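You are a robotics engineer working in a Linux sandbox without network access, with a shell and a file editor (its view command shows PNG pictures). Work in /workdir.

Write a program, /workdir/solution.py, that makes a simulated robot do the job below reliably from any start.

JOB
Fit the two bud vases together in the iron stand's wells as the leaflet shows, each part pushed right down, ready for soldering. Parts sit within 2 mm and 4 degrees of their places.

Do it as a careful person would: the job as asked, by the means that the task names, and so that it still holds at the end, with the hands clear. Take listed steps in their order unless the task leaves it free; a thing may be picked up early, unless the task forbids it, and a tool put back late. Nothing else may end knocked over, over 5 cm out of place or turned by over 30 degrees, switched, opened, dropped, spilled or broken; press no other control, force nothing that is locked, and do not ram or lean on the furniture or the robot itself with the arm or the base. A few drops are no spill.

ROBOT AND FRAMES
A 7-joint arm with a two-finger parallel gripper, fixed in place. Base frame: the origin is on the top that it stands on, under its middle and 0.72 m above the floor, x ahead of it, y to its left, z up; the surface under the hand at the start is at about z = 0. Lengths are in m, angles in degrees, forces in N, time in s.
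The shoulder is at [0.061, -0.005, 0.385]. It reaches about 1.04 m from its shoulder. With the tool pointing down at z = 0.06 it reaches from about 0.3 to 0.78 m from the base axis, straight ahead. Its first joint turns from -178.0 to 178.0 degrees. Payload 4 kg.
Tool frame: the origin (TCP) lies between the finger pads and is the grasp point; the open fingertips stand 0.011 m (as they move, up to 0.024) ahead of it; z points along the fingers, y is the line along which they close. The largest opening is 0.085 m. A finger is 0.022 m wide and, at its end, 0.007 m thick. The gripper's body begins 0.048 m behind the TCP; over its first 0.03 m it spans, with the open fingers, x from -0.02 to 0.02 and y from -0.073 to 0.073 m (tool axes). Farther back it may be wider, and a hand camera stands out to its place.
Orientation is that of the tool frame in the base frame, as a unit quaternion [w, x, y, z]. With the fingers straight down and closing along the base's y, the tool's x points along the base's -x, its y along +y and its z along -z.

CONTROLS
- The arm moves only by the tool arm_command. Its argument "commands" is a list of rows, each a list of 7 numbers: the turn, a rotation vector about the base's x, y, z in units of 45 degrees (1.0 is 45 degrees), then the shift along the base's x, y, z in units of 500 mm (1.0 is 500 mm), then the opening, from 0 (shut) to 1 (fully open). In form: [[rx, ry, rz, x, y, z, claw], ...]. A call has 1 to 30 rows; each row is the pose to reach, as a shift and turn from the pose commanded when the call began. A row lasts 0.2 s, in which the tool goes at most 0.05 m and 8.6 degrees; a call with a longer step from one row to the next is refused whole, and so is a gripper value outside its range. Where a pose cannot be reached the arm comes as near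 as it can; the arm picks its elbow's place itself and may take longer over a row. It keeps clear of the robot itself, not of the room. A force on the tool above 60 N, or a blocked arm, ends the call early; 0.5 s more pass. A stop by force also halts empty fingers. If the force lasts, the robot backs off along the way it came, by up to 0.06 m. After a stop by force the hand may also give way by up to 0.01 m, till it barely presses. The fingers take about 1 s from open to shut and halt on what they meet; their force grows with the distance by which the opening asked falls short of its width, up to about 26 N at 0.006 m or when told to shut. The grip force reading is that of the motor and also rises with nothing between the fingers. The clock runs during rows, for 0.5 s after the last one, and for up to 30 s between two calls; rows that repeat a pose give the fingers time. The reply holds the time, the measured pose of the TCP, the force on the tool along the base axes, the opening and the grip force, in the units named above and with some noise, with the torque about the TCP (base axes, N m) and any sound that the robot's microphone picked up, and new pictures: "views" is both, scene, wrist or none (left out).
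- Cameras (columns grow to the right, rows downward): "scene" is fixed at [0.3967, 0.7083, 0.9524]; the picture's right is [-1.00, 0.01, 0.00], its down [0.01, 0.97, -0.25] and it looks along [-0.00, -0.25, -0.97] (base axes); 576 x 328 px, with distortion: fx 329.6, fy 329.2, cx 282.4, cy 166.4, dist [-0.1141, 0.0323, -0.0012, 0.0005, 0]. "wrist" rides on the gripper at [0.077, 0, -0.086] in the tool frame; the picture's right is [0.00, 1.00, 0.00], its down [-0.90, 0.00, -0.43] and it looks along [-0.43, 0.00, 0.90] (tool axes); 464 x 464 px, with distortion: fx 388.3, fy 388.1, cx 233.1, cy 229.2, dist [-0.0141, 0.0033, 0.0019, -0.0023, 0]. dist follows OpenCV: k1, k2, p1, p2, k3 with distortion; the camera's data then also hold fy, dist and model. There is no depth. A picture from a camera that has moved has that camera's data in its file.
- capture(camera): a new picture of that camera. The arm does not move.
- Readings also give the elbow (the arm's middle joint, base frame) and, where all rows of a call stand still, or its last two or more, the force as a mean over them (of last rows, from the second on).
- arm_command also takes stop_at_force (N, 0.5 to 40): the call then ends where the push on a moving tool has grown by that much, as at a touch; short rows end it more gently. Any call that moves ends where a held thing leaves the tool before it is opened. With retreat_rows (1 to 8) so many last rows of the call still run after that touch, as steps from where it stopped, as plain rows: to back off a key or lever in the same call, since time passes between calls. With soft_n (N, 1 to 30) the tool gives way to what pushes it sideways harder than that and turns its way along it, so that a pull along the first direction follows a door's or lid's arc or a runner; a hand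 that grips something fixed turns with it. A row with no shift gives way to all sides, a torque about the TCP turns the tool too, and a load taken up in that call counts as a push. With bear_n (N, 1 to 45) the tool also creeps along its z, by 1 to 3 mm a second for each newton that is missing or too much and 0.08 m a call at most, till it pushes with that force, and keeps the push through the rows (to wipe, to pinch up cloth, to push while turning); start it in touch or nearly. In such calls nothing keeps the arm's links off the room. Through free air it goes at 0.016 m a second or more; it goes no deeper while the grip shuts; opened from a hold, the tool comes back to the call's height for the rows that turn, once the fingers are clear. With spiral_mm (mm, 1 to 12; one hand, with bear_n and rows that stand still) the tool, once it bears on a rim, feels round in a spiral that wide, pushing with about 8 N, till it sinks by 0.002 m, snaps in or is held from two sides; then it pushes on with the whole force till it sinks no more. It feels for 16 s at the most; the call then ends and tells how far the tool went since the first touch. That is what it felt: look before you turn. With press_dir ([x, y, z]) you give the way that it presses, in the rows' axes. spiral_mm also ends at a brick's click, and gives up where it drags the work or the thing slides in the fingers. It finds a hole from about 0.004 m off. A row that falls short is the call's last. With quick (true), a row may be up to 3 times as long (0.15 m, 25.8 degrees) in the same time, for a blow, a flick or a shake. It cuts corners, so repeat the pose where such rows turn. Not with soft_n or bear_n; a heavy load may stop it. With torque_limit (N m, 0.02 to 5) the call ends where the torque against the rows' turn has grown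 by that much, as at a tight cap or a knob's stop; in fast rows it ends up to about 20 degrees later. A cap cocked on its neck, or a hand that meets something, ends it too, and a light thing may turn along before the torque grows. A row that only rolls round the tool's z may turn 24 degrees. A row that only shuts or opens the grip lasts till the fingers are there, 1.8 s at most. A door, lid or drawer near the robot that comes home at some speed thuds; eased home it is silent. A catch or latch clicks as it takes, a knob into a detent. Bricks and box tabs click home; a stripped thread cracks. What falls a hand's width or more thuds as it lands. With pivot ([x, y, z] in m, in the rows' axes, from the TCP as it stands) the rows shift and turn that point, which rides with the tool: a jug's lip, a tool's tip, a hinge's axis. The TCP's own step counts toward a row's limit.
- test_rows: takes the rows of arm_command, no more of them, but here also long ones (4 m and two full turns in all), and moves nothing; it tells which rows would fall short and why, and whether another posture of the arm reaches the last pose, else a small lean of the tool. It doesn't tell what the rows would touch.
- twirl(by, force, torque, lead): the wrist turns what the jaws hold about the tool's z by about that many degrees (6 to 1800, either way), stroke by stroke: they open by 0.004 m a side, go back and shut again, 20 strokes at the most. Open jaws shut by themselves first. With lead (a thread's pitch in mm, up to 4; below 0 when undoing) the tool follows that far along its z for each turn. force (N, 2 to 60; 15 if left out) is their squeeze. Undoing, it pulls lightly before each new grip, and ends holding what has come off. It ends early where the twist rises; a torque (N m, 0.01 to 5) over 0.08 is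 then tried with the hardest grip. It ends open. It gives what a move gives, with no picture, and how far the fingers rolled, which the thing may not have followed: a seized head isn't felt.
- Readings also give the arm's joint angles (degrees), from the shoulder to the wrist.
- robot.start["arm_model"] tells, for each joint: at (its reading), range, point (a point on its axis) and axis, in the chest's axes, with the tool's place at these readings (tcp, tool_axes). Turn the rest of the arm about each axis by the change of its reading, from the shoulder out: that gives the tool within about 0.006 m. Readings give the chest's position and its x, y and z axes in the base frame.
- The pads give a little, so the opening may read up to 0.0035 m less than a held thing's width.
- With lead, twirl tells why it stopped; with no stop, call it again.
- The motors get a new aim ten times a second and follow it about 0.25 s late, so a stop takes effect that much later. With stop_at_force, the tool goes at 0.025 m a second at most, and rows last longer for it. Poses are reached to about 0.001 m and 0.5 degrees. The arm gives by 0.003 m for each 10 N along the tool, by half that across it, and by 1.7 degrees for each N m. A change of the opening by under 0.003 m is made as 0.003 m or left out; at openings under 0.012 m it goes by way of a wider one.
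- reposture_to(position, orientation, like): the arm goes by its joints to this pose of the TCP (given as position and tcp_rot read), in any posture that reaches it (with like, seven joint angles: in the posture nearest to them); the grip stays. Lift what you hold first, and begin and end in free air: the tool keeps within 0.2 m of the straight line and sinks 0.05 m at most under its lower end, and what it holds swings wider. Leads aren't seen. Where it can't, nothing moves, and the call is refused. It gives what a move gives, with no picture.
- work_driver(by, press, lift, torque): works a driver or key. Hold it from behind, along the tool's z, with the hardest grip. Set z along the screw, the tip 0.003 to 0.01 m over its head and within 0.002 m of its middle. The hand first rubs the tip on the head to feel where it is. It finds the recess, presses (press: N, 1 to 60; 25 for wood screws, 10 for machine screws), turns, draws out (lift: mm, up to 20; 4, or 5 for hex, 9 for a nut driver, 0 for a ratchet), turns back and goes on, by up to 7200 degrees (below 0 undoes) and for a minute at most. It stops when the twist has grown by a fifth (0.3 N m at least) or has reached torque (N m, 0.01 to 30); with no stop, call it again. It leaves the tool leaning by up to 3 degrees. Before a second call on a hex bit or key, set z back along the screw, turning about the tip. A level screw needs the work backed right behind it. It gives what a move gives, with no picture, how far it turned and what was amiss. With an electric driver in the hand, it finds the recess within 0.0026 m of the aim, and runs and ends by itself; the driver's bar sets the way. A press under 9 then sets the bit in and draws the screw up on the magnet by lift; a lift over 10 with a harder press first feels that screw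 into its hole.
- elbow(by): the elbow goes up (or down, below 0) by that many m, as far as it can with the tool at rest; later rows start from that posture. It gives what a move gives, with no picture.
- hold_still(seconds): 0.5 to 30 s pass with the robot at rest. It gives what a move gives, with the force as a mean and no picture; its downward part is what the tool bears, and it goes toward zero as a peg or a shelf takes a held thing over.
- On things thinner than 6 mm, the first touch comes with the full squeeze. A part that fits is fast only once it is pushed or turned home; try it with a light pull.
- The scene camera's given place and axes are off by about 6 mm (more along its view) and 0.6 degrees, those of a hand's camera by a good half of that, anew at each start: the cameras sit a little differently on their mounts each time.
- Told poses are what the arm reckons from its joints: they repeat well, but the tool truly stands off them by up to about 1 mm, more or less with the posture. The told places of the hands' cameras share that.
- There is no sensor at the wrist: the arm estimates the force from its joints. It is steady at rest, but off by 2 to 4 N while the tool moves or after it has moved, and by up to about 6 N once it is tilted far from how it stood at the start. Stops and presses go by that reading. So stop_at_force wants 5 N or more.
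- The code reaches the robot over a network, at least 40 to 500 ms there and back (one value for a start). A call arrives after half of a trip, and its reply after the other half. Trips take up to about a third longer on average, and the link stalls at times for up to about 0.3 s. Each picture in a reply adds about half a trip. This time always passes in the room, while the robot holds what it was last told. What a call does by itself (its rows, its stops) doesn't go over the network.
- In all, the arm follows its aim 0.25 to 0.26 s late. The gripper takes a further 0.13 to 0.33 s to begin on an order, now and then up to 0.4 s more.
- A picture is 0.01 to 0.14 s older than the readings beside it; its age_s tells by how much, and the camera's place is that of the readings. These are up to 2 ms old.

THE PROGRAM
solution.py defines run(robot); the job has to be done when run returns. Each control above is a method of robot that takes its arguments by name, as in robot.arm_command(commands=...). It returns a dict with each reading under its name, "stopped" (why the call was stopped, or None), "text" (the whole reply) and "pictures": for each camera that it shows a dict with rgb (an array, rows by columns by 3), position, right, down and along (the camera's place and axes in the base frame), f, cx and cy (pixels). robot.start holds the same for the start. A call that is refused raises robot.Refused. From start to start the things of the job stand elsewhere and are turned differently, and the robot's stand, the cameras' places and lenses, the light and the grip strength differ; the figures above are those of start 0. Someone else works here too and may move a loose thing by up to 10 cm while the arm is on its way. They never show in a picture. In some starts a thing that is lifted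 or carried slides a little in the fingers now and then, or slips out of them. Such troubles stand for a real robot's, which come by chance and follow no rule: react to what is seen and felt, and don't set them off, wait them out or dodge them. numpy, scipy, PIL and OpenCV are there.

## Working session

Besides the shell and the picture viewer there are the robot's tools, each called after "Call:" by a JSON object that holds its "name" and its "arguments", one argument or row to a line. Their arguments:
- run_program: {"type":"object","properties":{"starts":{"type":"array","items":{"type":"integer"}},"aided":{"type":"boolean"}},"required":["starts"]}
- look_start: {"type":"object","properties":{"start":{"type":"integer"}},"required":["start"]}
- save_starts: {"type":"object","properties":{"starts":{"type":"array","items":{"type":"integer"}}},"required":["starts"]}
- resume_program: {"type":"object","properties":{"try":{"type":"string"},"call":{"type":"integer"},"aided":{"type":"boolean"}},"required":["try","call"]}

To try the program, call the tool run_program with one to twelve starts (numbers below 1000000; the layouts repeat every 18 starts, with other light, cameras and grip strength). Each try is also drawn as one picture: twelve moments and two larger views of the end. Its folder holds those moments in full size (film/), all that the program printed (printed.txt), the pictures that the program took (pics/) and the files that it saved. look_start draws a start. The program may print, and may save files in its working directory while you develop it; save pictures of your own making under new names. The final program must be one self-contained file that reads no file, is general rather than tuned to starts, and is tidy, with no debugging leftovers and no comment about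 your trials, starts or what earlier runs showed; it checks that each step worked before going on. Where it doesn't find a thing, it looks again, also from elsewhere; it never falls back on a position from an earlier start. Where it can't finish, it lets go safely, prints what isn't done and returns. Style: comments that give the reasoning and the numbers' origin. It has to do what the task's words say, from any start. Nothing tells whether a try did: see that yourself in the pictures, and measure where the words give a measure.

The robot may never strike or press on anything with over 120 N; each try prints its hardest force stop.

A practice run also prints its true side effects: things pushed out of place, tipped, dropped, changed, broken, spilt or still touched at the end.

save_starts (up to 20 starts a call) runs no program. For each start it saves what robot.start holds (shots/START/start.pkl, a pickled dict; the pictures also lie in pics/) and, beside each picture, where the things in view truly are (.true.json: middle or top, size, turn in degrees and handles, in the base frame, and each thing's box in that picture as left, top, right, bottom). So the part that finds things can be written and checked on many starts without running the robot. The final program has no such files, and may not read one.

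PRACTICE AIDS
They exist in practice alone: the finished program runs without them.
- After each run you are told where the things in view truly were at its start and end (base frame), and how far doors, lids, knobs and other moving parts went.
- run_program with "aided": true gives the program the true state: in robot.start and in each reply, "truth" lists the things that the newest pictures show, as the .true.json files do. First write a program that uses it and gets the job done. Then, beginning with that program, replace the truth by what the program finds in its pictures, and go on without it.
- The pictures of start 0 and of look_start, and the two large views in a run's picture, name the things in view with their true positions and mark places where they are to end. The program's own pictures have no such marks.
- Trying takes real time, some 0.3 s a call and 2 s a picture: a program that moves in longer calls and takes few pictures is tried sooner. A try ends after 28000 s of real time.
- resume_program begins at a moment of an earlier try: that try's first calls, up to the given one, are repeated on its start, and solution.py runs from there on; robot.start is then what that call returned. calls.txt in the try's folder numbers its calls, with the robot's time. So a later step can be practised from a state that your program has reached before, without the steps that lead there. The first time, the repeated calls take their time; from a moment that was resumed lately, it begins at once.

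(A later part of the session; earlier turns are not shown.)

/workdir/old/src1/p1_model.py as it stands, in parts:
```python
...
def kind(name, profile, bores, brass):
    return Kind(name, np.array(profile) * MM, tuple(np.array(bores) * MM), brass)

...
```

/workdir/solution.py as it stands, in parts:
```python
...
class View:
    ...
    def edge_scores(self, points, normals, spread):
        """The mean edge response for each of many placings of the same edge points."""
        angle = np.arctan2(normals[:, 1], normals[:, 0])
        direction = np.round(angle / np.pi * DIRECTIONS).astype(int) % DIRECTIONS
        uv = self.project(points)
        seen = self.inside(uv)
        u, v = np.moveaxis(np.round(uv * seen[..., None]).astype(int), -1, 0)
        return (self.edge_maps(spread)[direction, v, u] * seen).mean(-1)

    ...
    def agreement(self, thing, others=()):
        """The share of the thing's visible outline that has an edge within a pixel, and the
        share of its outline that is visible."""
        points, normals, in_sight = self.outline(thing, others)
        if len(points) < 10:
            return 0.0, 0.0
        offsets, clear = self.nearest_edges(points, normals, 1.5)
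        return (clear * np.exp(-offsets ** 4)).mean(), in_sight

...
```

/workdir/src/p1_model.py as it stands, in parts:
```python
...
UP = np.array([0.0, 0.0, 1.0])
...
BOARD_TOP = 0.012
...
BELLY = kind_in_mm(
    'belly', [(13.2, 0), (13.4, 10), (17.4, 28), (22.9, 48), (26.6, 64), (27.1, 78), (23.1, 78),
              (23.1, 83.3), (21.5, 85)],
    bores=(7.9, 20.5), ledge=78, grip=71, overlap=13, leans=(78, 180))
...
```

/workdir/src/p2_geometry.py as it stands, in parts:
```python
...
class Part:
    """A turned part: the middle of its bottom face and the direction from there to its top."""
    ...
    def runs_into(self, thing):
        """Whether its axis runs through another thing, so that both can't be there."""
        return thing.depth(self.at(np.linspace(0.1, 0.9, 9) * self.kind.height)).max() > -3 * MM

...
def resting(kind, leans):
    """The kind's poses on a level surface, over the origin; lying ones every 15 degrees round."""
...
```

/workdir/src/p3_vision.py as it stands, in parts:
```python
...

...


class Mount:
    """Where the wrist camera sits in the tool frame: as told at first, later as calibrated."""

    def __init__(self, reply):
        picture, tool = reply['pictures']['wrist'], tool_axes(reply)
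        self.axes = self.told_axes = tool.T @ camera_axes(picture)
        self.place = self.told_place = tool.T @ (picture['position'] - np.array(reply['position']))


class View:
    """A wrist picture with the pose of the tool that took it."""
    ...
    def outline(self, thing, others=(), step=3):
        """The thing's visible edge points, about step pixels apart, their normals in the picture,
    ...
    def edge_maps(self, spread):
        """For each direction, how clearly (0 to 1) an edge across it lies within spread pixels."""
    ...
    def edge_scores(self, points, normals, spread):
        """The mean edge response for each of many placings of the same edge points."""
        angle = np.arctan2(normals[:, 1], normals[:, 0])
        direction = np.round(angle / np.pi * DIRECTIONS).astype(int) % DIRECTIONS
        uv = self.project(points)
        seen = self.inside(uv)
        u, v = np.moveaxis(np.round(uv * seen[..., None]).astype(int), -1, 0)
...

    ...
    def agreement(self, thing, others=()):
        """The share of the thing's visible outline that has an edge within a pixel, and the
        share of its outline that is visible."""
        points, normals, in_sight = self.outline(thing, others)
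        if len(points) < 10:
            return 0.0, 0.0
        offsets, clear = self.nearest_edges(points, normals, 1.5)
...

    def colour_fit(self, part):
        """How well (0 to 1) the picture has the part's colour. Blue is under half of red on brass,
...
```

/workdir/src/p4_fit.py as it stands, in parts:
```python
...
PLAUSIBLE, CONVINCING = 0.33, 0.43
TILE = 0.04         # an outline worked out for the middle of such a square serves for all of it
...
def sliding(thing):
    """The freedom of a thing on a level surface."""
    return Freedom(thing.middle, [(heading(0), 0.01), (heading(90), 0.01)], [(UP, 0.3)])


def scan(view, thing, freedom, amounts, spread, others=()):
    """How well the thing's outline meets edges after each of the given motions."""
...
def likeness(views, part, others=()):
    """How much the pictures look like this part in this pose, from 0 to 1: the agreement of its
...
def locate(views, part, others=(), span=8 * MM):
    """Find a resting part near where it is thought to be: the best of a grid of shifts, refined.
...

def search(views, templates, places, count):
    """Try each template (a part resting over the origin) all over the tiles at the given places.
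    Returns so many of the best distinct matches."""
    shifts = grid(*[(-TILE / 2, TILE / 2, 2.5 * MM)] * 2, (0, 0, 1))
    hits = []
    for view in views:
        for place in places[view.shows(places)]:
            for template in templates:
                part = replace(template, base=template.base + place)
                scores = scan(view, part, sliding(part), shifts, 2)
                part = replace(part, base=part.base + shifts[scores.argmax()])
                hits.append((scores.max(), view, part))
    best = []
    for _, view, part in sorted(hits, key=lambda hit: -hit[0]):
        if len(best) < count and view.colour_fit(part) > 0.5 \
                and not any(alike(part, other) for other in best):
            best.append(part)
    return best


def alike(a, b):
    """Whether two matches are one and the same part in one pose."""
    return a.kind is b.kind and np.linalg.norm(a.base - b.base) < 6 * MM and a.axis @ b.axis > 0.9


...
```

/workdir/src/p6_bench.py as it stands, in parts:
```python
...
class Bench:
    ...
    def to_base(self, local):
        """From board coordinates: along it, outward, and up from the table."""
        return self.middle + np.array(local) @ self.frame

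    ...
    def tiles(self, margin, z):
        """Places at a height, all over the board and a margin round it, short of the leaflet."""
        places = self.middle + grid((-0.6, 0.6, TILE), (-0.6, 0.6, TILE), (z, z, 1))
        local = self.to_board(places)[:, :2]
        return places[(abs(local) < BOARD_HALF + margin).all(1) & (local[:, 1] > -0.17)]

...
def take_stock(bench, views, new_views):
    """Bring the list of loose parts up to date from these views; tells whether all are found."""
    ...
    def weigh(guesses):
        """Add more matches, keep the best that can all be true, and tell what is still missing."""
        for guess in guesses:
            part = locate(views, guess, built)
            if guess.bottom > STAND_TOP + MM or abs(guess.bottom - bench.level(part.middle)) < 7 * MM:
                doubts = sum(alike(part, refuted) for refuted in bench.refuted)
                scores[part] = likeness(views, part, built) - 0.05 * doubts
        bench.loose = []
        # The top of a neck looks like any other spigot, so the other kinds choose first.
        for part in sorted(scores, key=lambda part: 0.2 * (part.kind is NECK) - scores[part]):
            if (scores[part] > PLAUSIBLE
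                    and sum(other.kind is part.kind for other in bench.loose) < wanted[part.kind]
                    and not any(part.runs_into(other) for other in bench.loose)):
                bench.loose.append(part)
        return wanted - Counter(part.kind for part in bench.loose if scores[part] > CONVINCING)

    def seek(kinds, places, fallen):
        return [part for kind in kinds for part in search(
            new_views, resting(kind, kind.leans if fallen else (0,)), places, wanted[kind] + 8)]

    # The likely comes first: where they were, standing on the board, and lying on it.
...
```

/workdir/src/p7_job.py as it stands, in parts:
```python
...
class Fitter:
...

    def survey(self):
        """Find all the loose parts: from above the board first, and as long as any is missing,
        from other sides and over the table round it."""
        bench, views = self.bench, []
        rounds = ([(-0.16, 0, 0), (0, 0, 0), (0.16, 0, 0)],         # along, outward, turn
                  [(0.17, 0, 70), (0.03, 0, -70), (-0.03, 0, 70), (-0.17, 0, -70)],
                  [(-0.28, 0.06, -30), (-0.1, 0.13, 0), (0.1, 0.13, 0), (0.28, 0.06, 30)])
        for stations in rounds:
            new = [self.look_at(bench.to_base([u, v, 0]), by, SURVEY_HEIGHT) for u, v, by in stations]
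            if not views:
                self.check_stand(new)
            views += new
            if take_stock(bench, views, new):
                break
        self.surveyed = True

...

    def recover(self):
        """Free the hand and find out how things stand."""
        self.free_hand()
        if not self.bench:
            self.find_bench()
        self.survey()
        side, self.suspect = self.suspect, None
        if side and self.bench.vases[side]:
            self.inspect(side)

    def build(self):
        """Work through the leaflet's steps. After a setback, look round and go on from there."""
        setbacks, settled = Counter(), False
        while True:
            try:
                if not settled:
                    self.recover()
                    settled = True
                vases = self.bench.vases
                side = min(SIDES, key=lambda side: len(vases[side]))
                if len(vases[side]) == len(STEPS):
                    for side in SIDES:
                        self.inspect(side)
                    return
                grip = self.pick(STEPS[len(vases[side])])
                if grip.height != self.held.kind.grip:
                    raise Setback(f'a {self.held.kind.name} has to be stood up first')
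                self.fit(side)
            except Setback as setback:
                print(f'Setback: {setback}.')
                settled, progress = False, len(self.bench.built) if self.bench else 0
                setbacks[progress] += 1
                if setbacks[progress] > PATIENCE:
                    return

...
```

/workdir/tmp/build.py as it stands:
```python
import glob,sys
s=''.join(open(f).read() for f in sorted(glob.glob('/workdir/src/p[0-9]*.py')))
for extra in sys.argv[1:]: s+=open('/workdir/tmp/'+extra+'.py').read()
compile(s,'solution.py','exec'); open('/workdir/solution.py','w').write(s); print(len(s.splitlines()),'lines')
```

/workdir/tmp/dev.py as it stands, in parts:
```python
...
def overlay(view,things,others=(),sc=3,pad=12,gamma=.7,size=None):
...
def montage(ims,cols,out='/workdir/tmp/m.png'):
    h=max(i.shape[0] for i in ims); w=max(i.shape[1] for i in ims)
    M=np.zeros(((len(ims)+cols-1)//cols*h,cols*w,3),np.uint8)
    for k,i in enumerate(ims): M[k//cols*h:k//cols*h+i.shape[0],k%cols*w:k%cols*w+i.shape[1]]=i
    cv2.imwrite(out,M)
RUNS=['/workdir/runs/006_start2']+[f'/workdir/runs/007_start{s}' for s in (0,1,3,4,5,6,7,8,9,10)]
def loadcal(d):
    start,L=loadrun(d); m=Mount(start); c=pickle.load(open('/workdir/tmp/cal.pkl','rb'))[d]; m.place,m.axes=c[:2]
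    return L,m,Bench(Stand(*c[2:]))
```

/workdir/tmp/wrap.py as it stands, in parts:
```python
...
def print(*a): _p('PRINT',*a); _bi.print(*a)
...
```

```bash
cd /workdir; python3 - <<'E'
def sub(p,a,b):
    s=open(p).read(); assert s.count(a)==1,(p,a,s.count(a)); open(p,'w').write(s.replace(a,b))
sub('src/p3_vision.py','''class Mount:''','''def all_round(values, normals):
    """A mean over an outline's points to which edges of all directions have to add. Otherwise two
    long lines, like the board's rim, would pass for a lying part."""
    moments = normals[:, [0, 0, 1]] * normals[:, [0, 1, 1]]
    found, whole = (m[0] * m[2] - m[1] ** 2 for m in ((values @ moments).T, moments.sum(0)))
    return np.sqrt(np.maximum(found, 0) / (whole + 1e-9))


class Mount:''')
sub('src/p3_vision.py','return (self.edge_maps(spread)[direction, v, u] * seen).mean(-1)','return all_round(self.edge_maps(spread)[direction, v, u] * seen, normals)')
sub('src/p3_vision.py','return (clear * np.exp(-offsets ** 4)).mean(), in_sight','return all_round(clear * np.exp(-offsets ** 4), normals), in_sight')
E
cat > tmp/u4.py <<'E'
exec(open('/workdir/tmp/dev.py').read())
ims=[]
for d in (RUNS[2],RUNS[5]):
    L,m,b=loadcal(d)
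    for t,l in L:
        if t not in('resurvey','lost'): continue
        v=View(l,m); T=[x for x in l['truth'] if 'belly' in x['name']]; t0=time.time()
        hits=search([v],resting(BELLY,BELLY.leans),b.tiles(TILE/2,BOARD_TOP),10)
        print(d[-8:],t,[(x['centre'],x['tilt']) for x in T],'%.0fs'%(time.time()-t0))
        Q=[locate([v],h) for h in hits]
        for h,q in zip(hits,Q): print('   %.2f'%scan(v,h,sliding(h),np.zeros((1,3)),2)[0],q.middle,round(q.lean),round(likeness([v],q),2))
        ims.append(overlay(v,[max(Q,key=lambda q:likeness([v],q))],size=400,pad=30))
L,m,b=loadcal(RUNS[10]); V=[View(l,m) for t,l in L[:3]]
p=locate(V,Part(BELLY,b.to_base([.256,-.076,.012]),UP))
ims+=[overlay(V[k],[p],size=400,pad=30) for k in (0,2)]
montage(ims,3)
E
python3 tmp/u4.py > tmp/o1.txt & python3 tmp/u1.py 10 11; wait; cat tmp/o1.txt
```

```text
_start10 out -0.1 [0.77 1.  ] [0.184 0.334] [0.78 0.72 0.83 0.6  0.72 0.69] 2.1s
   True 14 mou 0.77 0.2 | bea 0.71 0.4 | bea 0.69 0.6 | mou 0.66 0.7 | foo 0.66 0.7 | bea 0.63 0.1 | foo 0.60 0.3 | sho 0.59 0.3 | sho 0.56 0.6 | bea 0.56 0.7 | bel 0.48 0.4 | bel 0.44 1.6 | nec 0.61 0.4 | nec 0.57 0.4 6.8s
7_start1 lost [([0.436, 0.502, 0.055], 0), ([0.231, 0.414, 0.055], 0)] 12s
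   0.68 [0.44  0.492 0.055] 180 0.42
   0.63 [0.397 0.28  0.034] 79 0.34
   0.60 [0.377 0.297 0.034] 78 0.38
   0.60 [0.165 0.459 0.034] 77 0.41
   0.59 [0.159 0.465 0.034] 77 0.43
   0.58 [0.359 0.284 0.034] 77 0.35
   0.56 [0.157 0.495 0.034] 78 0.37
   0.57 [0.153 0.489 0.034] 78 0.33
   0.57 [0.355 0.299 0.034] 78 0.35
   0.55 [0.394 0.279 0.034] 78 0.34
7_start1 resurvey [([0.367, 0.425, 0.109], 0), ([0.321, 0.381, 0.034], 78)] 9s
   0.75 [0.354 0.403 0.034] 78 0.5
   0.71 [0.312 0.489 0.054] 180 0.35
   0.71 [0.359 0.402 0.034] 78 0.48
   0.63 [0.354 0.403 0.034] 78 0.44
   0.67 [0.362 0.4   0.034] 78 0.5
   0.65 [0.365 0.395 0.034] 78 0.41
   0.64 [0.397 0.282 0.034] 78 0.31
   0.61 [0.32  0.38  0.034] 79 0.5
   0.62 [0.354 0.404 0.034] 78 0.48
   0.62 [0.36  0.402 0.034] 78 0.43
7_start1 lost [([0.367, 0.425, 0.109], 0), ([0.309, 0.387, 0.034], 78)] 9s
   0.76 [0.354 0.403 0.034] 78 0.47
   0.72 [0.313 0.489 0.055] 180 0.35
   0.68 [0.365 0.397 0.034] 78 0.43
   0.71 [0.36  0.402 0.034] 78 0.49
   0.63 [0.354 0.404 0.034] 78 0.44
   0.66 [0.366 0.392 0.034] 79 0.36
   0.65 [0.36  0.402 0.034] 78 0.49
   0.63 [0.395 0.281 0.034] 78 0.34
   0.63 [0.354 0.404 0.034] 78 0.44
   0.60 [0.377 0.296 0.034] 78 0.42
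7_start5 resurvey [([0.658, -0.169, 0.055], 0), ([0.635, 0.25, 0.034], 78)] 9s
   0.80 [0.633 0.25  0.034] 78 0.72
   0.73 [0.566 0.125 0.055] 180 0.38
   0.64 [0.568 0.042 0.054] 180 0.35
   0.55 [ 0.465 -0.196  0.034] 78 0.34
   0.58 [0.576 0.043 0.034] 78 0.45
   0.59 [0.474 0.262 0.034] 79 0.37
   0.57 [0.455 0.245 0.034] 77 0.37
   0.58 [0.58  0.046 0.034] 78 0.39
   0.58 [0.633 0.25  0.034] 78 0.72
   0.57 [0.453 0.242 0.034] 77 0.38
7_start5 lost [([0.658, -0.169, 0.055], 0), ([0.629, 0.264, 0.033], 78)] 8s
   0.76 [0.627 0.264 0.034] 79 0.68
   0.73 [0.566 0.125 0.054] 180 0.4
   0.59 [ 0.465 -0.196  0.034] 78 0.39
   0.65 [0.568 0.041 0.054] 180 0.32
   0.58 [0.474 0.262 0.034] 78 0.36
   0.58 [0.575 0.043 0.034] 78 0.4
   0.55 [ 0.462 -0.196  0.034] 78 0.21
   0.56 [0.454 0.248 0.034] 77 0.32
   0.56 [0.453 0.24  0.034] 77 0.39
   0.57 [0.572 0.046 0.034] 78 0.39
```

View /workdir/tmp/m.png

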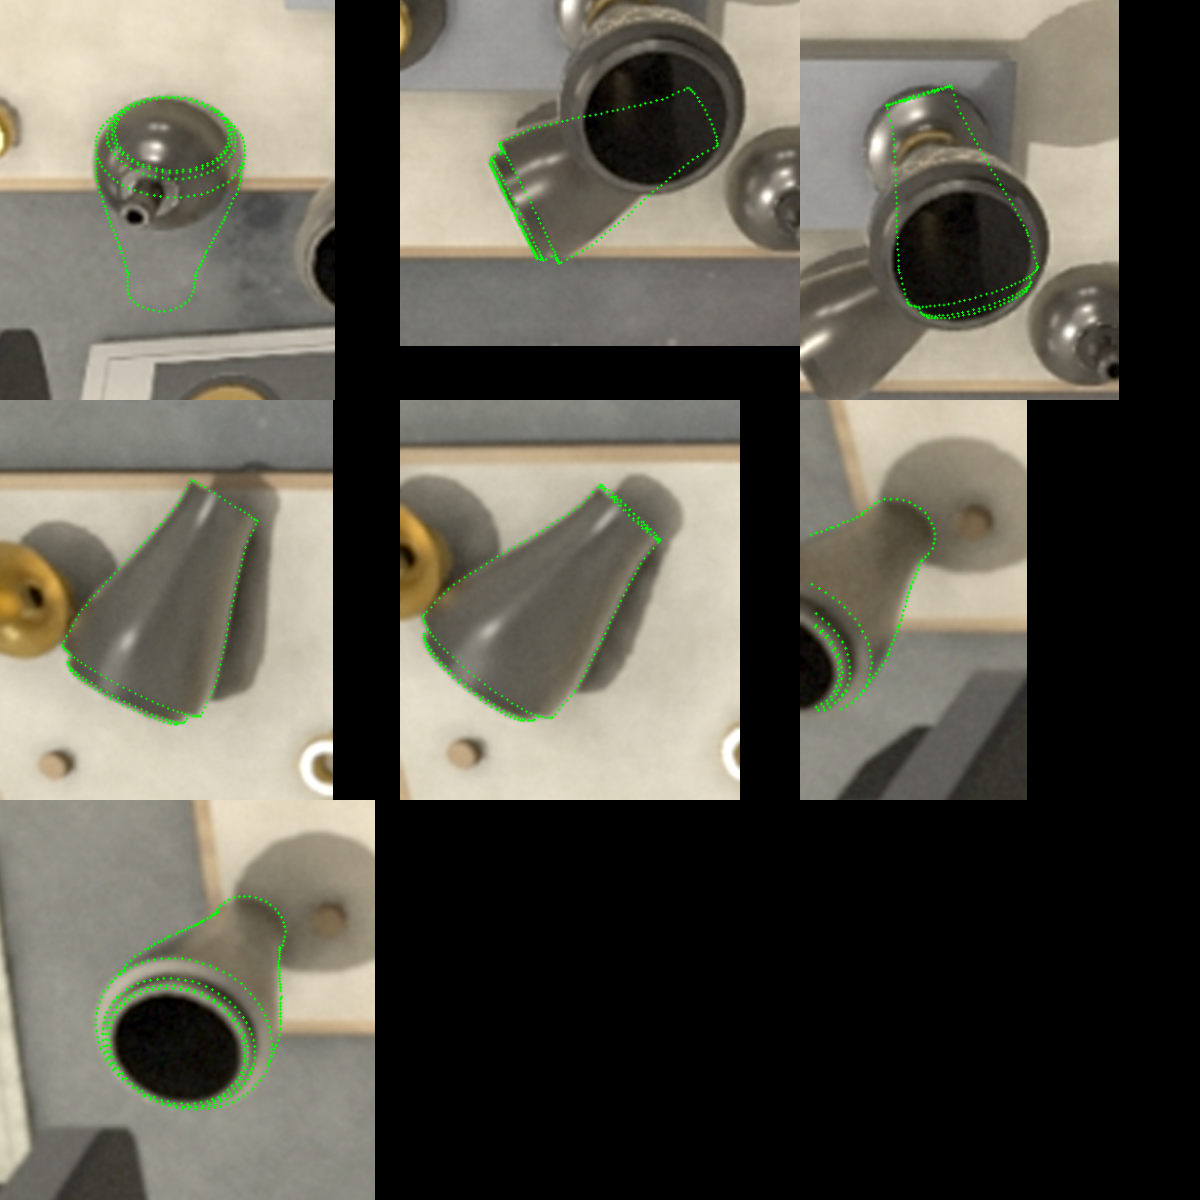

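```bash
cd /workdir; python3 - <<'E'
def sub(p,a,b):
    s=open(p).read(); assert s.count(a)==1,(p,a,s.count(a)); open(p,'w').write(s.replace(a,b))
sub('src/p4_fit.py','''def search(views, templates, places, count):
    """Try each template (a part resting over the origin) all over the tiles at the given places.
    Returns so many of the best distinct matches."""''','''def search(views, templates, places, known, count):
    """Try each template (a part resting over the origin) all over the tiles at the given places.
    Returns so many of the best distinct matches that no known part accounts for."""''')
sub('src/p4_fit.py','''        if len(best) < count and view.colour_fit(part) > 0.5 \\
                and not any(alike(part, other) for other in best):
            best.append(part)''','''        if (len(best) < count and not any(alike(part, other) for other in best)
                and not any(part.runs_into(other) for other in known)
                and view.colour_fit(part) > 0.5 and view.outline(part, known)[2] > 0.4):
            best.append(part)''')
sub('src/p6_bench.py','''                doubts = sum(alike(part, refuted) for refuted in bench.refuted)
                scores[part] = likeness(views, part, built) - 0.05 * doubts
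''','''                # There are so many fallen poses that one more easily matches by chance.
                doubts = (part.lean > 30) + sum(alike(part, other) for other in bench.refuted)
                scores[part] = likeness(views, part, built) - 0.07 * doubts
''')
sub('src/p6_bench.py','''        return [part for kind in kinds for part in search(
            new_views, resting(kind, kind.leans if fallen else (0,)), places, wanted[kind] + 8)]
''','''        known = built + [part for part in bench.loose if scores[part] > CONVINCING + 0.1]
        return [part for kind in kinds
                for part in search(new_views, resting(kind, kind.leans if fallen else (0,)),
                                   places, known, 25 if fallen else 12)]
''')
sub('src/p7_job.py','''    def survey(self):
        """Find all the loose parts: from above the board first, and as long as any is missing,
        from other sides and over the table round it."""''','''    def survey(self, least_rounds):
        """Find all the loose parts: from above the board first, and as long as any is missing,
        from other sides and over the table round it."""''')
sub('src/p7_job.py','''        for stations in rounds:
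''','''        for done, stations in enumerate(rounds, 1):
''')
sub('src/p7_job.py','''            if take_stock(bench, views, new):
''','''            if take_stock(bench, views, new) and done >= least_rounds:
''')
sub('src/p7_job.py','''    def recover(self):
        """Free the hand and find out how things stand."""''','''    def recover(self, setbacks):
        """Free the hand and find out how things stand; more thoroughly after more setbacks."""''')
sub('src/p7_job.py','        self.survey()\n','        self.survey(least_rounds=setbacks)\n')
sub('src/p7_job.py','''        setbacks, settled = Counter(), False
        while True:
            try:
                if not settled:
                    self.recover()''','''        setbacks, progress, settled = Counter(), 0, False
        while True:
            try:
                if not settled:
                    self.recover(setbacks[progress])''')
E
python3 tmp/build.py wrap
```

```text
1445 lines
```

Call:
{"name": "run_program", "arguments": {
  "starts": [0,2,5],
  "aided": true
}}

```text
start 0: the program ran to its end; ended at 893 s after 456 calls; force stops 0; side effects: none; picture: runs/010_start0/film.png
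truly, at the start (base frame, m): vase foot middle [0.487, 0.446, 0.036], turned -149.0 degrees; vase foot middle [0.321, 0.618, 0.036], turned -115.0 degrees; brass bead middle [0.414, 0.472, 0.017], turned -48.0 degrees; brass bead middle [0.216, 0.583, 0.017], turned 135.0 degrees; engraved belly middle [0.445, 0.247, 0.055], turned 135.0 degrees; engraved belly middle [0.127, 0.566, 0.055], turned 135.0 degrees; vase shoulder middle [0.328, 0.338, 0.036], turned 5.0 degrees; vase shoulder middle [0.195, 0.471, 0.036], turned 97.0 degrees; brass bead middle [0.421, 0.378, 0.017], turned 135.0 degrees; brass bead middle [0.233, 0.534, 0.017], turned 166.0 degrees; vase neck middle [0.39, 0.508, 0.035], turned 49.0 degrees; vase neck middle [0.169, 0.607, 0.035], turned 28.0 degrees; flared mouth middle [0.548, 0.35, 0.026], turned 135.0 degrees; flared mouth middle [0.235, 0.648, 0.026], turned 20.0 degrees; hand brush middle [0.544, 0.085, 0.039], turned -129.0 degrees; water dish middle [0.705, 0.274, 0.028], turned 135.0 degrees
truly, at the end (base frame, m): vase foot middle [0.368, 0.425, 0.052], turned -59.0 degrees; vase foot middle [0.304, 0.488, 0.052], turned 155.0 degrees; brass bead middle [0.414, 0.472, 0.017], turned -48.0 degrees; brass bead middle [0.368, 0.424, 0.178], turned 165.0 degrees; engraved belly middle [0.368, 0.425, 0.109], turned -85.0 degrees; engraved belly middle [0.305, 0.488, 0.109], turned -4.0 degrees; vase shoulder middle [0.304, 0.488, 0.168], turned -36.0 degrees; vase shoulder middle [0.368, 0.424, 0.168], turned -102.0 degrees; brass bead middle [0.368, 0.425, 0.061], turned -64.0 degrees; brass bead middle [0.305, 0.488, 0.061], turned 26.0 degrees; vase neck middle [0.39, 0.508, 0.035], turned 49.0 degrees; vase neck middle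 [0.169, 0.607, 0.035], turned 28.0 degrees; flared mouth middle [0.548, 0.35, 0.026], turned 135.0 degrees; flared mouth middle [0.236, 0.648, 0.026], turned 20.0 degrees; iron soldering stand middle [0.336, 0.456, 0.023], turned 135.0 degrees; vase parts board middle [0.336, 0.456, 0.01], turned 135.0 degrees
Setback: a shoulder is not where it was.
Setback: no bead was found that the hand can get at.
Setback: no bead was found that the hand can get at.
Setback: no bead was found that the hand can get at.
Setback: no bead was found that the hand can get at.
Setback: no bead was found that the hand can get at.
Setback: no bead was found that the hand can get at.
Setback: no bead was found that the hand can get at.
Not done: still to be fitted are 2 x neck, 2 x mouth, 1 x bead.

start 2: the program ran to its end; ended at 716 s after 466 calls; force stops 0; side effects: none; picture: runs/010_start2/film.png
truly, at the start (base frame, m): vase foot middle [0.41, 0.194, 0.036], turned -22.0 degrees; vase foot middle [0.612, 0.279, 0.036], turned -150.0 degrees; brass bead middle [0.488, -0.09, 0.017], turned 118.0 degrees; brass bead middle [0.515, 0.31, 0.017], turned 90.0 degrees; engraved belly middle [0.402, -0.117, 0.055], turned -135.0 degrees; engraved belly middle [0.44, 0.36, 0.055], turned 90.0 degrees; vase shoulder middle [0.418, 0.03, 0.036], turned 125.0 degrees; vase shoulder middle [0.44, 0.275, 0.036], turned 90.0 degrees; brass bead middle [0.578, 0.159, 0.017], turned -2.0 degrees; brass bead middle [0.529, 0.247, 0.017], turned 117.0 degrees; vase neck middle [0.515, 0.018, 0.035], turned 180.0 degrees; vase neck middle [0.555, 0.352, 0.035], turned -152.0 degrees; flared mouth middle [0.585, -0.09, 0.026], turned 90.0 degrees; flared mouth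 middle [0.616, 0.383, 0.026], turned -117.0 degrees; iron soldering stand middle [0.51, 0.135, 0.023], turned 90.0 degrees; vase parts board middle [0.51, 0.135, 0.01], turned 90.0 degrees
truly, at the end (base frame, m): vase foot middle [0.51, 0.091, 0.052], turned 148.0 degrees; vase foot middle [0.51, 0.18, 0.052], turned 120.0 degrees; brass bead middle [0.51, 0.18, 0.178], turned 27.0 degrees; brass bead middle [0.51, 0.09, 0.178], turned -180.0 degrees; engraved belly middle [0.51, 0.18, 0.108], turned 135.0 degrees; engraved belly middle [0.51, 0.091, 0.108], turned 130.0 degrees; vase shoulder middle [0.51, 0.09, 0.168], turned 145.0 degrees; vase shoulder middle [0.51, 0.18, 0.168], turned -51.0 degrees; brass bead middle [0.51, 0.091, 0.061], turned 88.0 degrees; brass bead middle [0.51, 0.18, 0.061], turned -44.0 degrees; vase neck middle [0.51, 0.09, 0.205], turned -30.0 degrees; vase neck middle [0.51, 0.18, 0.205], turned 119.0 degrees; flared mouth middle [0.51, 0.091, 0.233], turned -180.0 degrees; flared mouth middle [0.51, 0.18, 0.233], turned 83.0 degrees; iron soldering stand middle [0.51, 0.135, 0.023], turned 90.0 degrees; vase parts board middle [0.51, 0.135, 0.01], turned 90.0 degrees
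Both vases are fitted.

start 5: the program ran to its end; ended at 682 s after 515 calls; force stops 0; side effects: none; picture: runs/010_start5/film.png
truly, at the start (base frame, m): vase foot middle [0.661, -0.072, 0.036], turned -94.0 degrees; vase foot middle [0.661, 0.241, 0.036], turned -55.0 degrees; brass bead middle [0.584, -0.027, 0.017], turned 46.0 degrees; brass bead middle [0.627, 0.113, 0.017], turned 171.0 degrees; engraved belly middle [0.658, -0.169, 0.055], turned 51.0 degrees; engraved belly middle [0.556, 0.298, 0.055], turned -79.0 degrees; vase shoulder middle [0.508, -0.041, 0.036], turned 2.0 degrees; vase shoulder middle [0.469, 0.243, 0.036], turned -150.0 degrees; brass bead middle [0.638, 0.163, 0.017], turned 139.0 degrees; brass bead middle [0.565, 0.2, 0.017], turned 90.0 degrees; vase neck middle [0.565, -0.15, 0.035], turned 90.0 degrees; vase neck middle [0.493, 0.145, 0.035], turned 149.0 degrees; flared mouth middle [0.67, 0.012, 0.026], turned -89.0 degrees; flared mouth middle [0.635, 0.31, 0.026], turned 90.0 degrees; iron soldering stand middle [0.56, 0.085, 0.023], turned 90.0 degrees; vase parts board middle [0.56, 0.085, 0.01], turned 90.0 degrees
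truly, at the end (base frame, m): vase foot middle [0.56, 0.13, 0.052], turned 176.0 degrees; vase foot middle [0.56, 0.041, 0.052], turned 34.0 degrees; brass bead middle [0.56, 0.04, 0.178], turned -164.0 degrees; brass bead middle [0.56, 0.04, 0.061], turned -100.0 degrees; engraved belly middle [0.56, 0.13, 0.108], turned -39.0 degrees; engraved belly middle [0.56, 0.04, 0.108], turned 10.0 degrees; vase shoulder middle [0.56, 0.04, 0.168], turned 81.0 degrees; vase shoulder middle [0.56, 0.13, 0.168], turned 50.0 degrees; brass bead middle [0.56, 0.13, 0.061], turned 51.0 degrees; brass bead middle [0.56, 0.13, 0.178], turned -71.0 degrees; vase neck middle [0.56, 0.13, 0.205], turned 110.0 degrees; vase neck middle [0.56, 0.041, 0.205], turned -60.0 degrees; flared mouth middle [0.559, 0.041, 0.233], turned 1.0 degrees; flared mouth middle [0.56, 0.131, 0.233], turned -10.0 degrees; iron soldering stand middle [0.56, 0.085, 0.023], turned 90.0 degrees; vase parts board middle [0.56, 0.085, 0.01], turned 90.0 degrees
Both vases are fitted.
```

```bash
cd /workdir; cut -c1-330 runs/010_start0/dbg.txt | sed -n 1,60p; echo ...; grep -n 'PRINT\|stock\|unreach\|==' runs/010_start0/dbg.txt | cut -c1-260 | sed -n 8,40p
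```

```text
  27.1 #12 calibrate [335.6 456.   34. ] 134.98 [0.74, 0.72, 0.83, 0.72, 0.73, 0.75] [[0.336, 0.456, 0.023]]
  38.7 #18 stock False 46s bea 0.72 [175   5  17] | mou 0.72 [-225   75   26] | mou 0.72 [207  65  26] | bea 0.68 [128 -18  17] | bea 0.65 [-115    5   17] | foo 0.61 [-114  100   36] | foo 0.60 [125 104  36] | bea 0.60 [-44  66  17] | sho 0.56 [110 -90  36] | bel 0.54 [-225  -70   55] | sho 0.53 [-78 -89  36] | bel 0.43 [226 -7
  94.4 #29 stock True 1s mou 0.70 [-225   75   26] | mou 0.67 [207  65  26] | bea 0.64 [175   5  17] | bea 0.63 [-44  66  17] | bea 0.62 [128 -18  17] | bea 0.62 [-115    5   17] | foo 0.60 [-114  100   36] | sho 0.58 [110 -89  36] | foo 0.58 [125 104  36] | sho 0.56 [-78 -89  36] | bel 0.54 [-225  -70   55] | bel 0.46 [226 -70 
  94.4 #30 == foot [-114.  100.   36.] lean 0 h 39 yaw 0 tilt 0 open 31 crowd 2.5
 100.5 #32   confirm moved [-0.3 -0.4  0. ] like 0.59 err [-0.2  0.2  0. ] tilt 0
 100.5 #33 == foot [-114.  100.   36.] lean 0 h 39 yaw 0 tilt 0 open 31 crowd 2.5
 104.6 #36   confirm moved [-0.2 -0.1  0. ] like 0.58 err [-0.5  0.3  0. ] tilt 0
 109.6 #39   confirm moved [ 0.1 -0.3  0. ] like 0.59 err [-0.7  0.   0. ] tilt 0
 112.9 #41   width 0.0127 25.5
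 114.0 #42   held [-0.2  0.1 15.3] lean 0.0 like 0.58 err [-0.6 -0.1  0. ] tilt 0 z 12.0 F [-1.8, 0.2, -0.2]
 122.2 #47   held [-0.2  0.1 15.2] lean 0.1 like 0.70 err [-0.2  0.3  0.6] tilt 0 z 112.6 F [-2.8, 0.7, -1.2]
 122.2 #47   aim -1 [0. 0. 0.] seat z 28.0 yaw 90 tilt -0.1 roll -0.1
 128.8 #50   held [ 0.1  0.1 14.8] lean 0.7 like 0.59 err [-0.2 -0.1  1. ] tilt 0 z 49.2 F [-2.7, -0.3, -1.3]
 134.2 #52   touch True base z 28.6 [-2.5, -0.7, -0.3]
 138.2 #55   held [ 0.3  0.1 14.2] lean 1.5 like 0.53 err [-0.2  0.7  0.6] tilt 0 z 29.2 F [-2.3, -0.5, -0.5]
 146.4 #60   done foot -1 est off [0.1 0.1] like 0.57 ('true off', array([0.6, 0.8]), 'z', 0.028, 'tilt', 0) [ 0.4 -0. ]
 146.4 #61 == foot [125. 104.  36.] lean 0 h 39 yaw 0 tilt 0 open 31 crowd 2.5
 151.9 #63   confirm moved [-0.  -0.4  0. ] like 0.59 err [-0.4 -0.   0. ] tilt 0
 151.9 #64 == foot [125. 104.  36.] lean 0 h 39 yaw 0 tilt 0 open 31 crowd 2.5
 156.1 #67   confirm moved [ 0.1 -0.2  0. ] like 0.59 err [-0.5 -0.3  0. ] tilt 0
 161.3 #70   confirm moved [-0.2 -0.2  0. ] like 0.61 err [-0.8 -0.3  0. ] tilt 0
 164.7 #72   width 0.0127 26.1
 165.8 #73   held [-0.2  0.1 15.5] lean 0.0 like 0.58 err [-0.7 -0.2  0. ] tilt 0 z 12.0 F [-1.9, 0.1, 0.3]
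 174.0 #78   held [ 0.   0.1 15.2] lean 0.2 like 0.75 err [-0.4 -1.  -0.2] tilt 0 z 111.9 F [-1.7, 1.1, -1.6]
 174.0 #78   aim 1 [0. 0. 0.] seat z 28.0 yaw -90 tilt 0.1 roll 0.1
 180.7 #81   held [ 0.   0.1 15.2] lean 0.4 like 0.65 err [-0.1 -0.6  0.1] tilt 0 z 49.3 F [-2.8, 0.4, -0.4]
 186.1 #83   touch True base z 28.4 [-2.8, -0.4, 0.3]
 190.2 #86   held [ 0.2  0.1 15. ] lean 0.5 like 0.62 err [ 0.2 -0.6  0.5] tilt 0 z 28.6 F [-2.7, -0.2, 0.1]
 198.4 #91   done foot 1 est off [0.  0.3] like 0.68 ('true off', array([0.3, 1.1]), 'z', 0.028, 'tilt', 0) [ 0.4 -0. ]
 198.4 #91 == bead [-44.  66.  17.] lean 0 None
 198.4 #92 == bead [-115.    5.   17.] lean 0 h 5 yaw -70 tilt 0 open 46 crowd 2.5
 202.1 #94   confirm moved [-0.5  0.2  0. ] like 0.71 err [-1.  -0.1  0. ] tilt 0
 202.1 #95 == bead [-115.    5.   17.] lean 0 h 5 yaw -70 tilt 0 open 46 crowd 2.5
 206.4 #98   confirm moved [0.1 0.  0. ] like 0.71 err [-0.9 -0.   0. ] tilt 0
 211.5 #101   confirm moved [-0.2 -0.4  0. ] like 0.77 err [-0.9 -0.4  0. ] tilt 0
 215.0 #103   width 0.0265 25.2
 216.1 #104   held [-0.6  0.1 20.5] lean 0.0 like 0.75 err [-0.9 -0.6  0. ] tilt 0 z 12.0 F [-1.9, 0.9, 0.1]
 227.2 #110   held [-0.7  0.  20.3] lean 0.5 like 0.74 err [-0.2  0.2  0.4] tilt 0 z 135.5 F [-2.7, 0.2, -1.2]
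 227.2 #110   aim -1 [0. 0. 0.] seat z 55.7 yaw 90 tilt -0.1 roll 0.1
 233.2 #113   held [-0.3  0.1 20. ] lean 1.4 like 0.72 err [-0.2  0.6  0.1] tilt 1 z 90.4 F [-2.3, -0.6, -0.4]
 239.9 #115   touch True base z 56.7 [-3.0, 1.1, 0.2]
 243.9 #118   held [-0.5  0.1 20.2] lean 1.0 like 0.71 err [-0.4  0.2  0.3] tilt 0 z 56.5 F [-2.7, 1.2, 0.1]
 251.4 #123   done bead -1 est off [0.5 0.1] like 0.49 ('true off', array([0.6, 0.8]), 'z', 0.056, 'tilt', 0) [ 0.4 -0. ]
 251.4 #123 == bead [-44.  66.  17.] lean 0 None
 251.4 #124 == bead [128. -18.  17.] lean 0 h 5 yaw 60 tilt 0 open 46 crowd 2.5
 255.2 #126   confirm moved [ 0.6 -0.6  0. ] like 0.55 err [-0.7  0.5  0. ] tilt 0
 255.2 #127 == bead [127. -18.  17.] lean 0 h 5 yaw 50 tilt 0 open 46 crowd 2.5
 259.6 #130   confirm moved [ 0.2 -0.3  0. ] like 0.59 err [-1.1  0.3  0. ] tilt 0
 264.8 #133   confirm moved [-0.3  0.   0. ] like 0.58 err [-1.   0.5  0. ] tilt 0
 268.0 #135   width 0.0265 26.1
 269.1 #136   held [ 0.2  0.1 20.6] lean 0.0 like 0.66 err [-1.   0.6  0. ] tilt 0 z 12.0 F [-3.2, 0.3, 1.2]
 279.9 #142   held [ 0.   0.1 20.8] lean 0.4 like 0.83 err [ 0.1 -0.4 -0.3] tilt 0 z 134.8 F [-2.1, 0.2, -2.8]
 279.9 #142   aim 1 [0. 0. 0.] seat z 55.7 yaw -90 tilt -0.0 roll -0.2
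 285.6 #145   held [ 0.2  0.1 20.6] lean 0.3 like 0.77 err [ 0.3 -0.4  0. ] tilt 0 z 90.1 F [-2.5, 0.9, 0.3]
 292.6 #147   touch True base z 55.9 [-2.7, -0.4, -0.2]
 296.5 #150   held [ 0.1  0.1 20.4] lean 0.9 like 0.69 err [-0.6 -0.9 -0.4] tilt 0 z 55.8 F [-2.7, 0.1, -0.2]
 304.4 #155   done bead 1 est off [ 0. -0.] like 0.74 ('true off', array([1.3, 0.1]), 'z', 0.056, 'tilt', 0) [ 0.4 -0. ]
 304.4 #156 == belly [-225.  -70.   55.] lean 0 h 71 yaw -50 tilt 0 open 72 crowd 2.5
 309.2 #158   confirm moved [-0.3  0.2  0. ] like 0.64 err [-1.  -0.6  0. ] tilt 0
 309.2 #159 == belly [-225.  -70.   55.] lean 0 h 71 yaw -50 tilt 0 open 72 crowd 2.5
...
31: 198.4 #92 == bead [-115.    5.   17.] lean 0 h 5 yaw -70 tilt 0 open 46 crowd 2.5
33: 202.1 #95 == bead [-115.    5.   17.] lean 0 h 5 yaw -70 tilt 0 open 46 crowd 2.5
44: 251.4 #123 == bead [-44.  66.  17.] lean 0 None
45: 251.4 #124 == bead [128. -18.  17.] lean 0 h 5 yaw 60 tilt 0 open 46 crowd 2.5
47: 255.2 #127 == bead [127. -18.  17.] lean 0 h 5 yaw 50 tilt 0 open 46 crowd 2.5
58: 304.4 #156 == belly [-225.  -70.   55.] lean 0 h 71 yaw -50 tilt 0 open 72 crowd 2.5
60: 309.2 #159 == belly [-225.  -70.   55.] lean 0 h 71 yaw -50 tilt 0 open 72 crowd 2.5
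71: 358.8 #187 == belly [226. -70.  54.] lean 0 h 71 yaw 50 tilt 0 open 72 crowd 2.5
73: 363.4 #190 == belly [224. -70.  54.] lean 0 h 71 yaw 50 tilt 0 open 72 crowd 2.5
84: 413.7 #218 == shoulder [-78. -89.  36.] lean 0 h 40 yaw 70 tilt 0 open 31 crowd 2.5
86: 423.0 #223 == shoulder [-78. -89.  36.] lean 0 h 40 yaw 70 tilt 0 open 31 crowd 2.5
88: 432.4 #229 PRINT Setback: a shoulder is not where it was.
89: 446.6 #236 stock True 2s mou 0.73 [207  65  26] | mou 0.71 [-225   75   26] | bea 0.70 [175   5  17] | bea 0.59 [-44  66  17] | sho 0.56 [110 -90  36] | sho 0.55 [-145  -34   36] | nec 0.59 [-1 75 34] | nec 0.58 [226 -11  34]
90: 446.6 #237 == shoulder [110. -90.  36.] lean 0 h 40 yaw -70 tilt 0 open 31 crowd 2.5
92: 456.1 #241 == shoulder [110. -89.  36.] lean 0 h 40 yaw -70 tilt 0 open 31 crowd 2.5
103: 503.3 #269 == shoulder [-145.  -34.   36.] lean 0 h 40 yaw -50 tilt 0 open 31 crowd 2.5
105: 512.5 #274 == shoulder [-145.  -34.   36.] lean 0 h 40 yaw -50 tilt 0 open 31 crowd 2.5
116: 558.3 #300 == bead [-44.  66.  17.] lean 0 None
117: 558.3 #301 == bead [175.   5.  17.] lean 0 h 5 yaw 70 tilt 0 open 46 crowd 2.5
119: 568.0 #306 == bead [174.   5.  17.] lean 0 h 5 yaw 60 tilt 0 open 46 crowd 2.5
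130: 615.3 #332 == bead [-44.  66.  17.] lean 0 None
131: 615.3 #332 PRINT Setback: no bead was found that the hand can get at.
132: 626.4 #338 stock True 0s mou 0.73 [207  65  26] | mou 0.72 [-225   75   26] | bea 0.61 [-44  66  17] | nec 0.61 [225 -11  34] | nec 0.59 [-1 75 34]
133: 626.4 #338 == bead [-44.  66.  17.] lean 0 None
134: 626.4 #338 PRINT Setback: no bead was found that the hand can get at.
135: 638.5 #344 stock True 0s mou 0.73 [208  65  26] | mou 0.71 [-225   75   26] | bea 0.60 [-44  66  17] | nec 0.62 [-1 75 34] | nec 0.60 [226 -11  34]
136: 666.0 #355 stock True 0s mou 0.68 [-225   76   26] | mou 0.63 [207  65  26] | bea 0.63 [-44  66  17] | nec 0.65 [-1 75 34] | nec 0.60 [225 -11  34]
137: 666.0 #355 == bead [-44.  66.  17.] lean 0 None
138: 666.0 #355 PRINT Setback: no bead was found that the hand can get at.
139: 677.0 #361 stock True 0s mou 0.75 [207  65  26] | mou 0.68 [-225   75   26] | bea 0.60 [-44  66  17] | nec 0.61 [-1 75 34] | nec 0.59 [226 -11  34]
140: 704.6 #372 stock True 1s mou 0.69 [-225   75   26] | mou 0.69 [208  65  26] | bea 0.65 [-44  66  17] | nec 0.66 [-1 75 34] | nec 0.62 [225 -11  34]
143: 720.5 #380 stock True 1s mou 0.71 [207  65  26] | mou 0.71 [-225   75   26] | bea 0.64 [-44  66  17] | nec 0.66 [-1 75 34] | nec 0.64 [225 -11  34]
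144: 720.5 #380 == bead [-44.  66.  17.] lean 0 None
```

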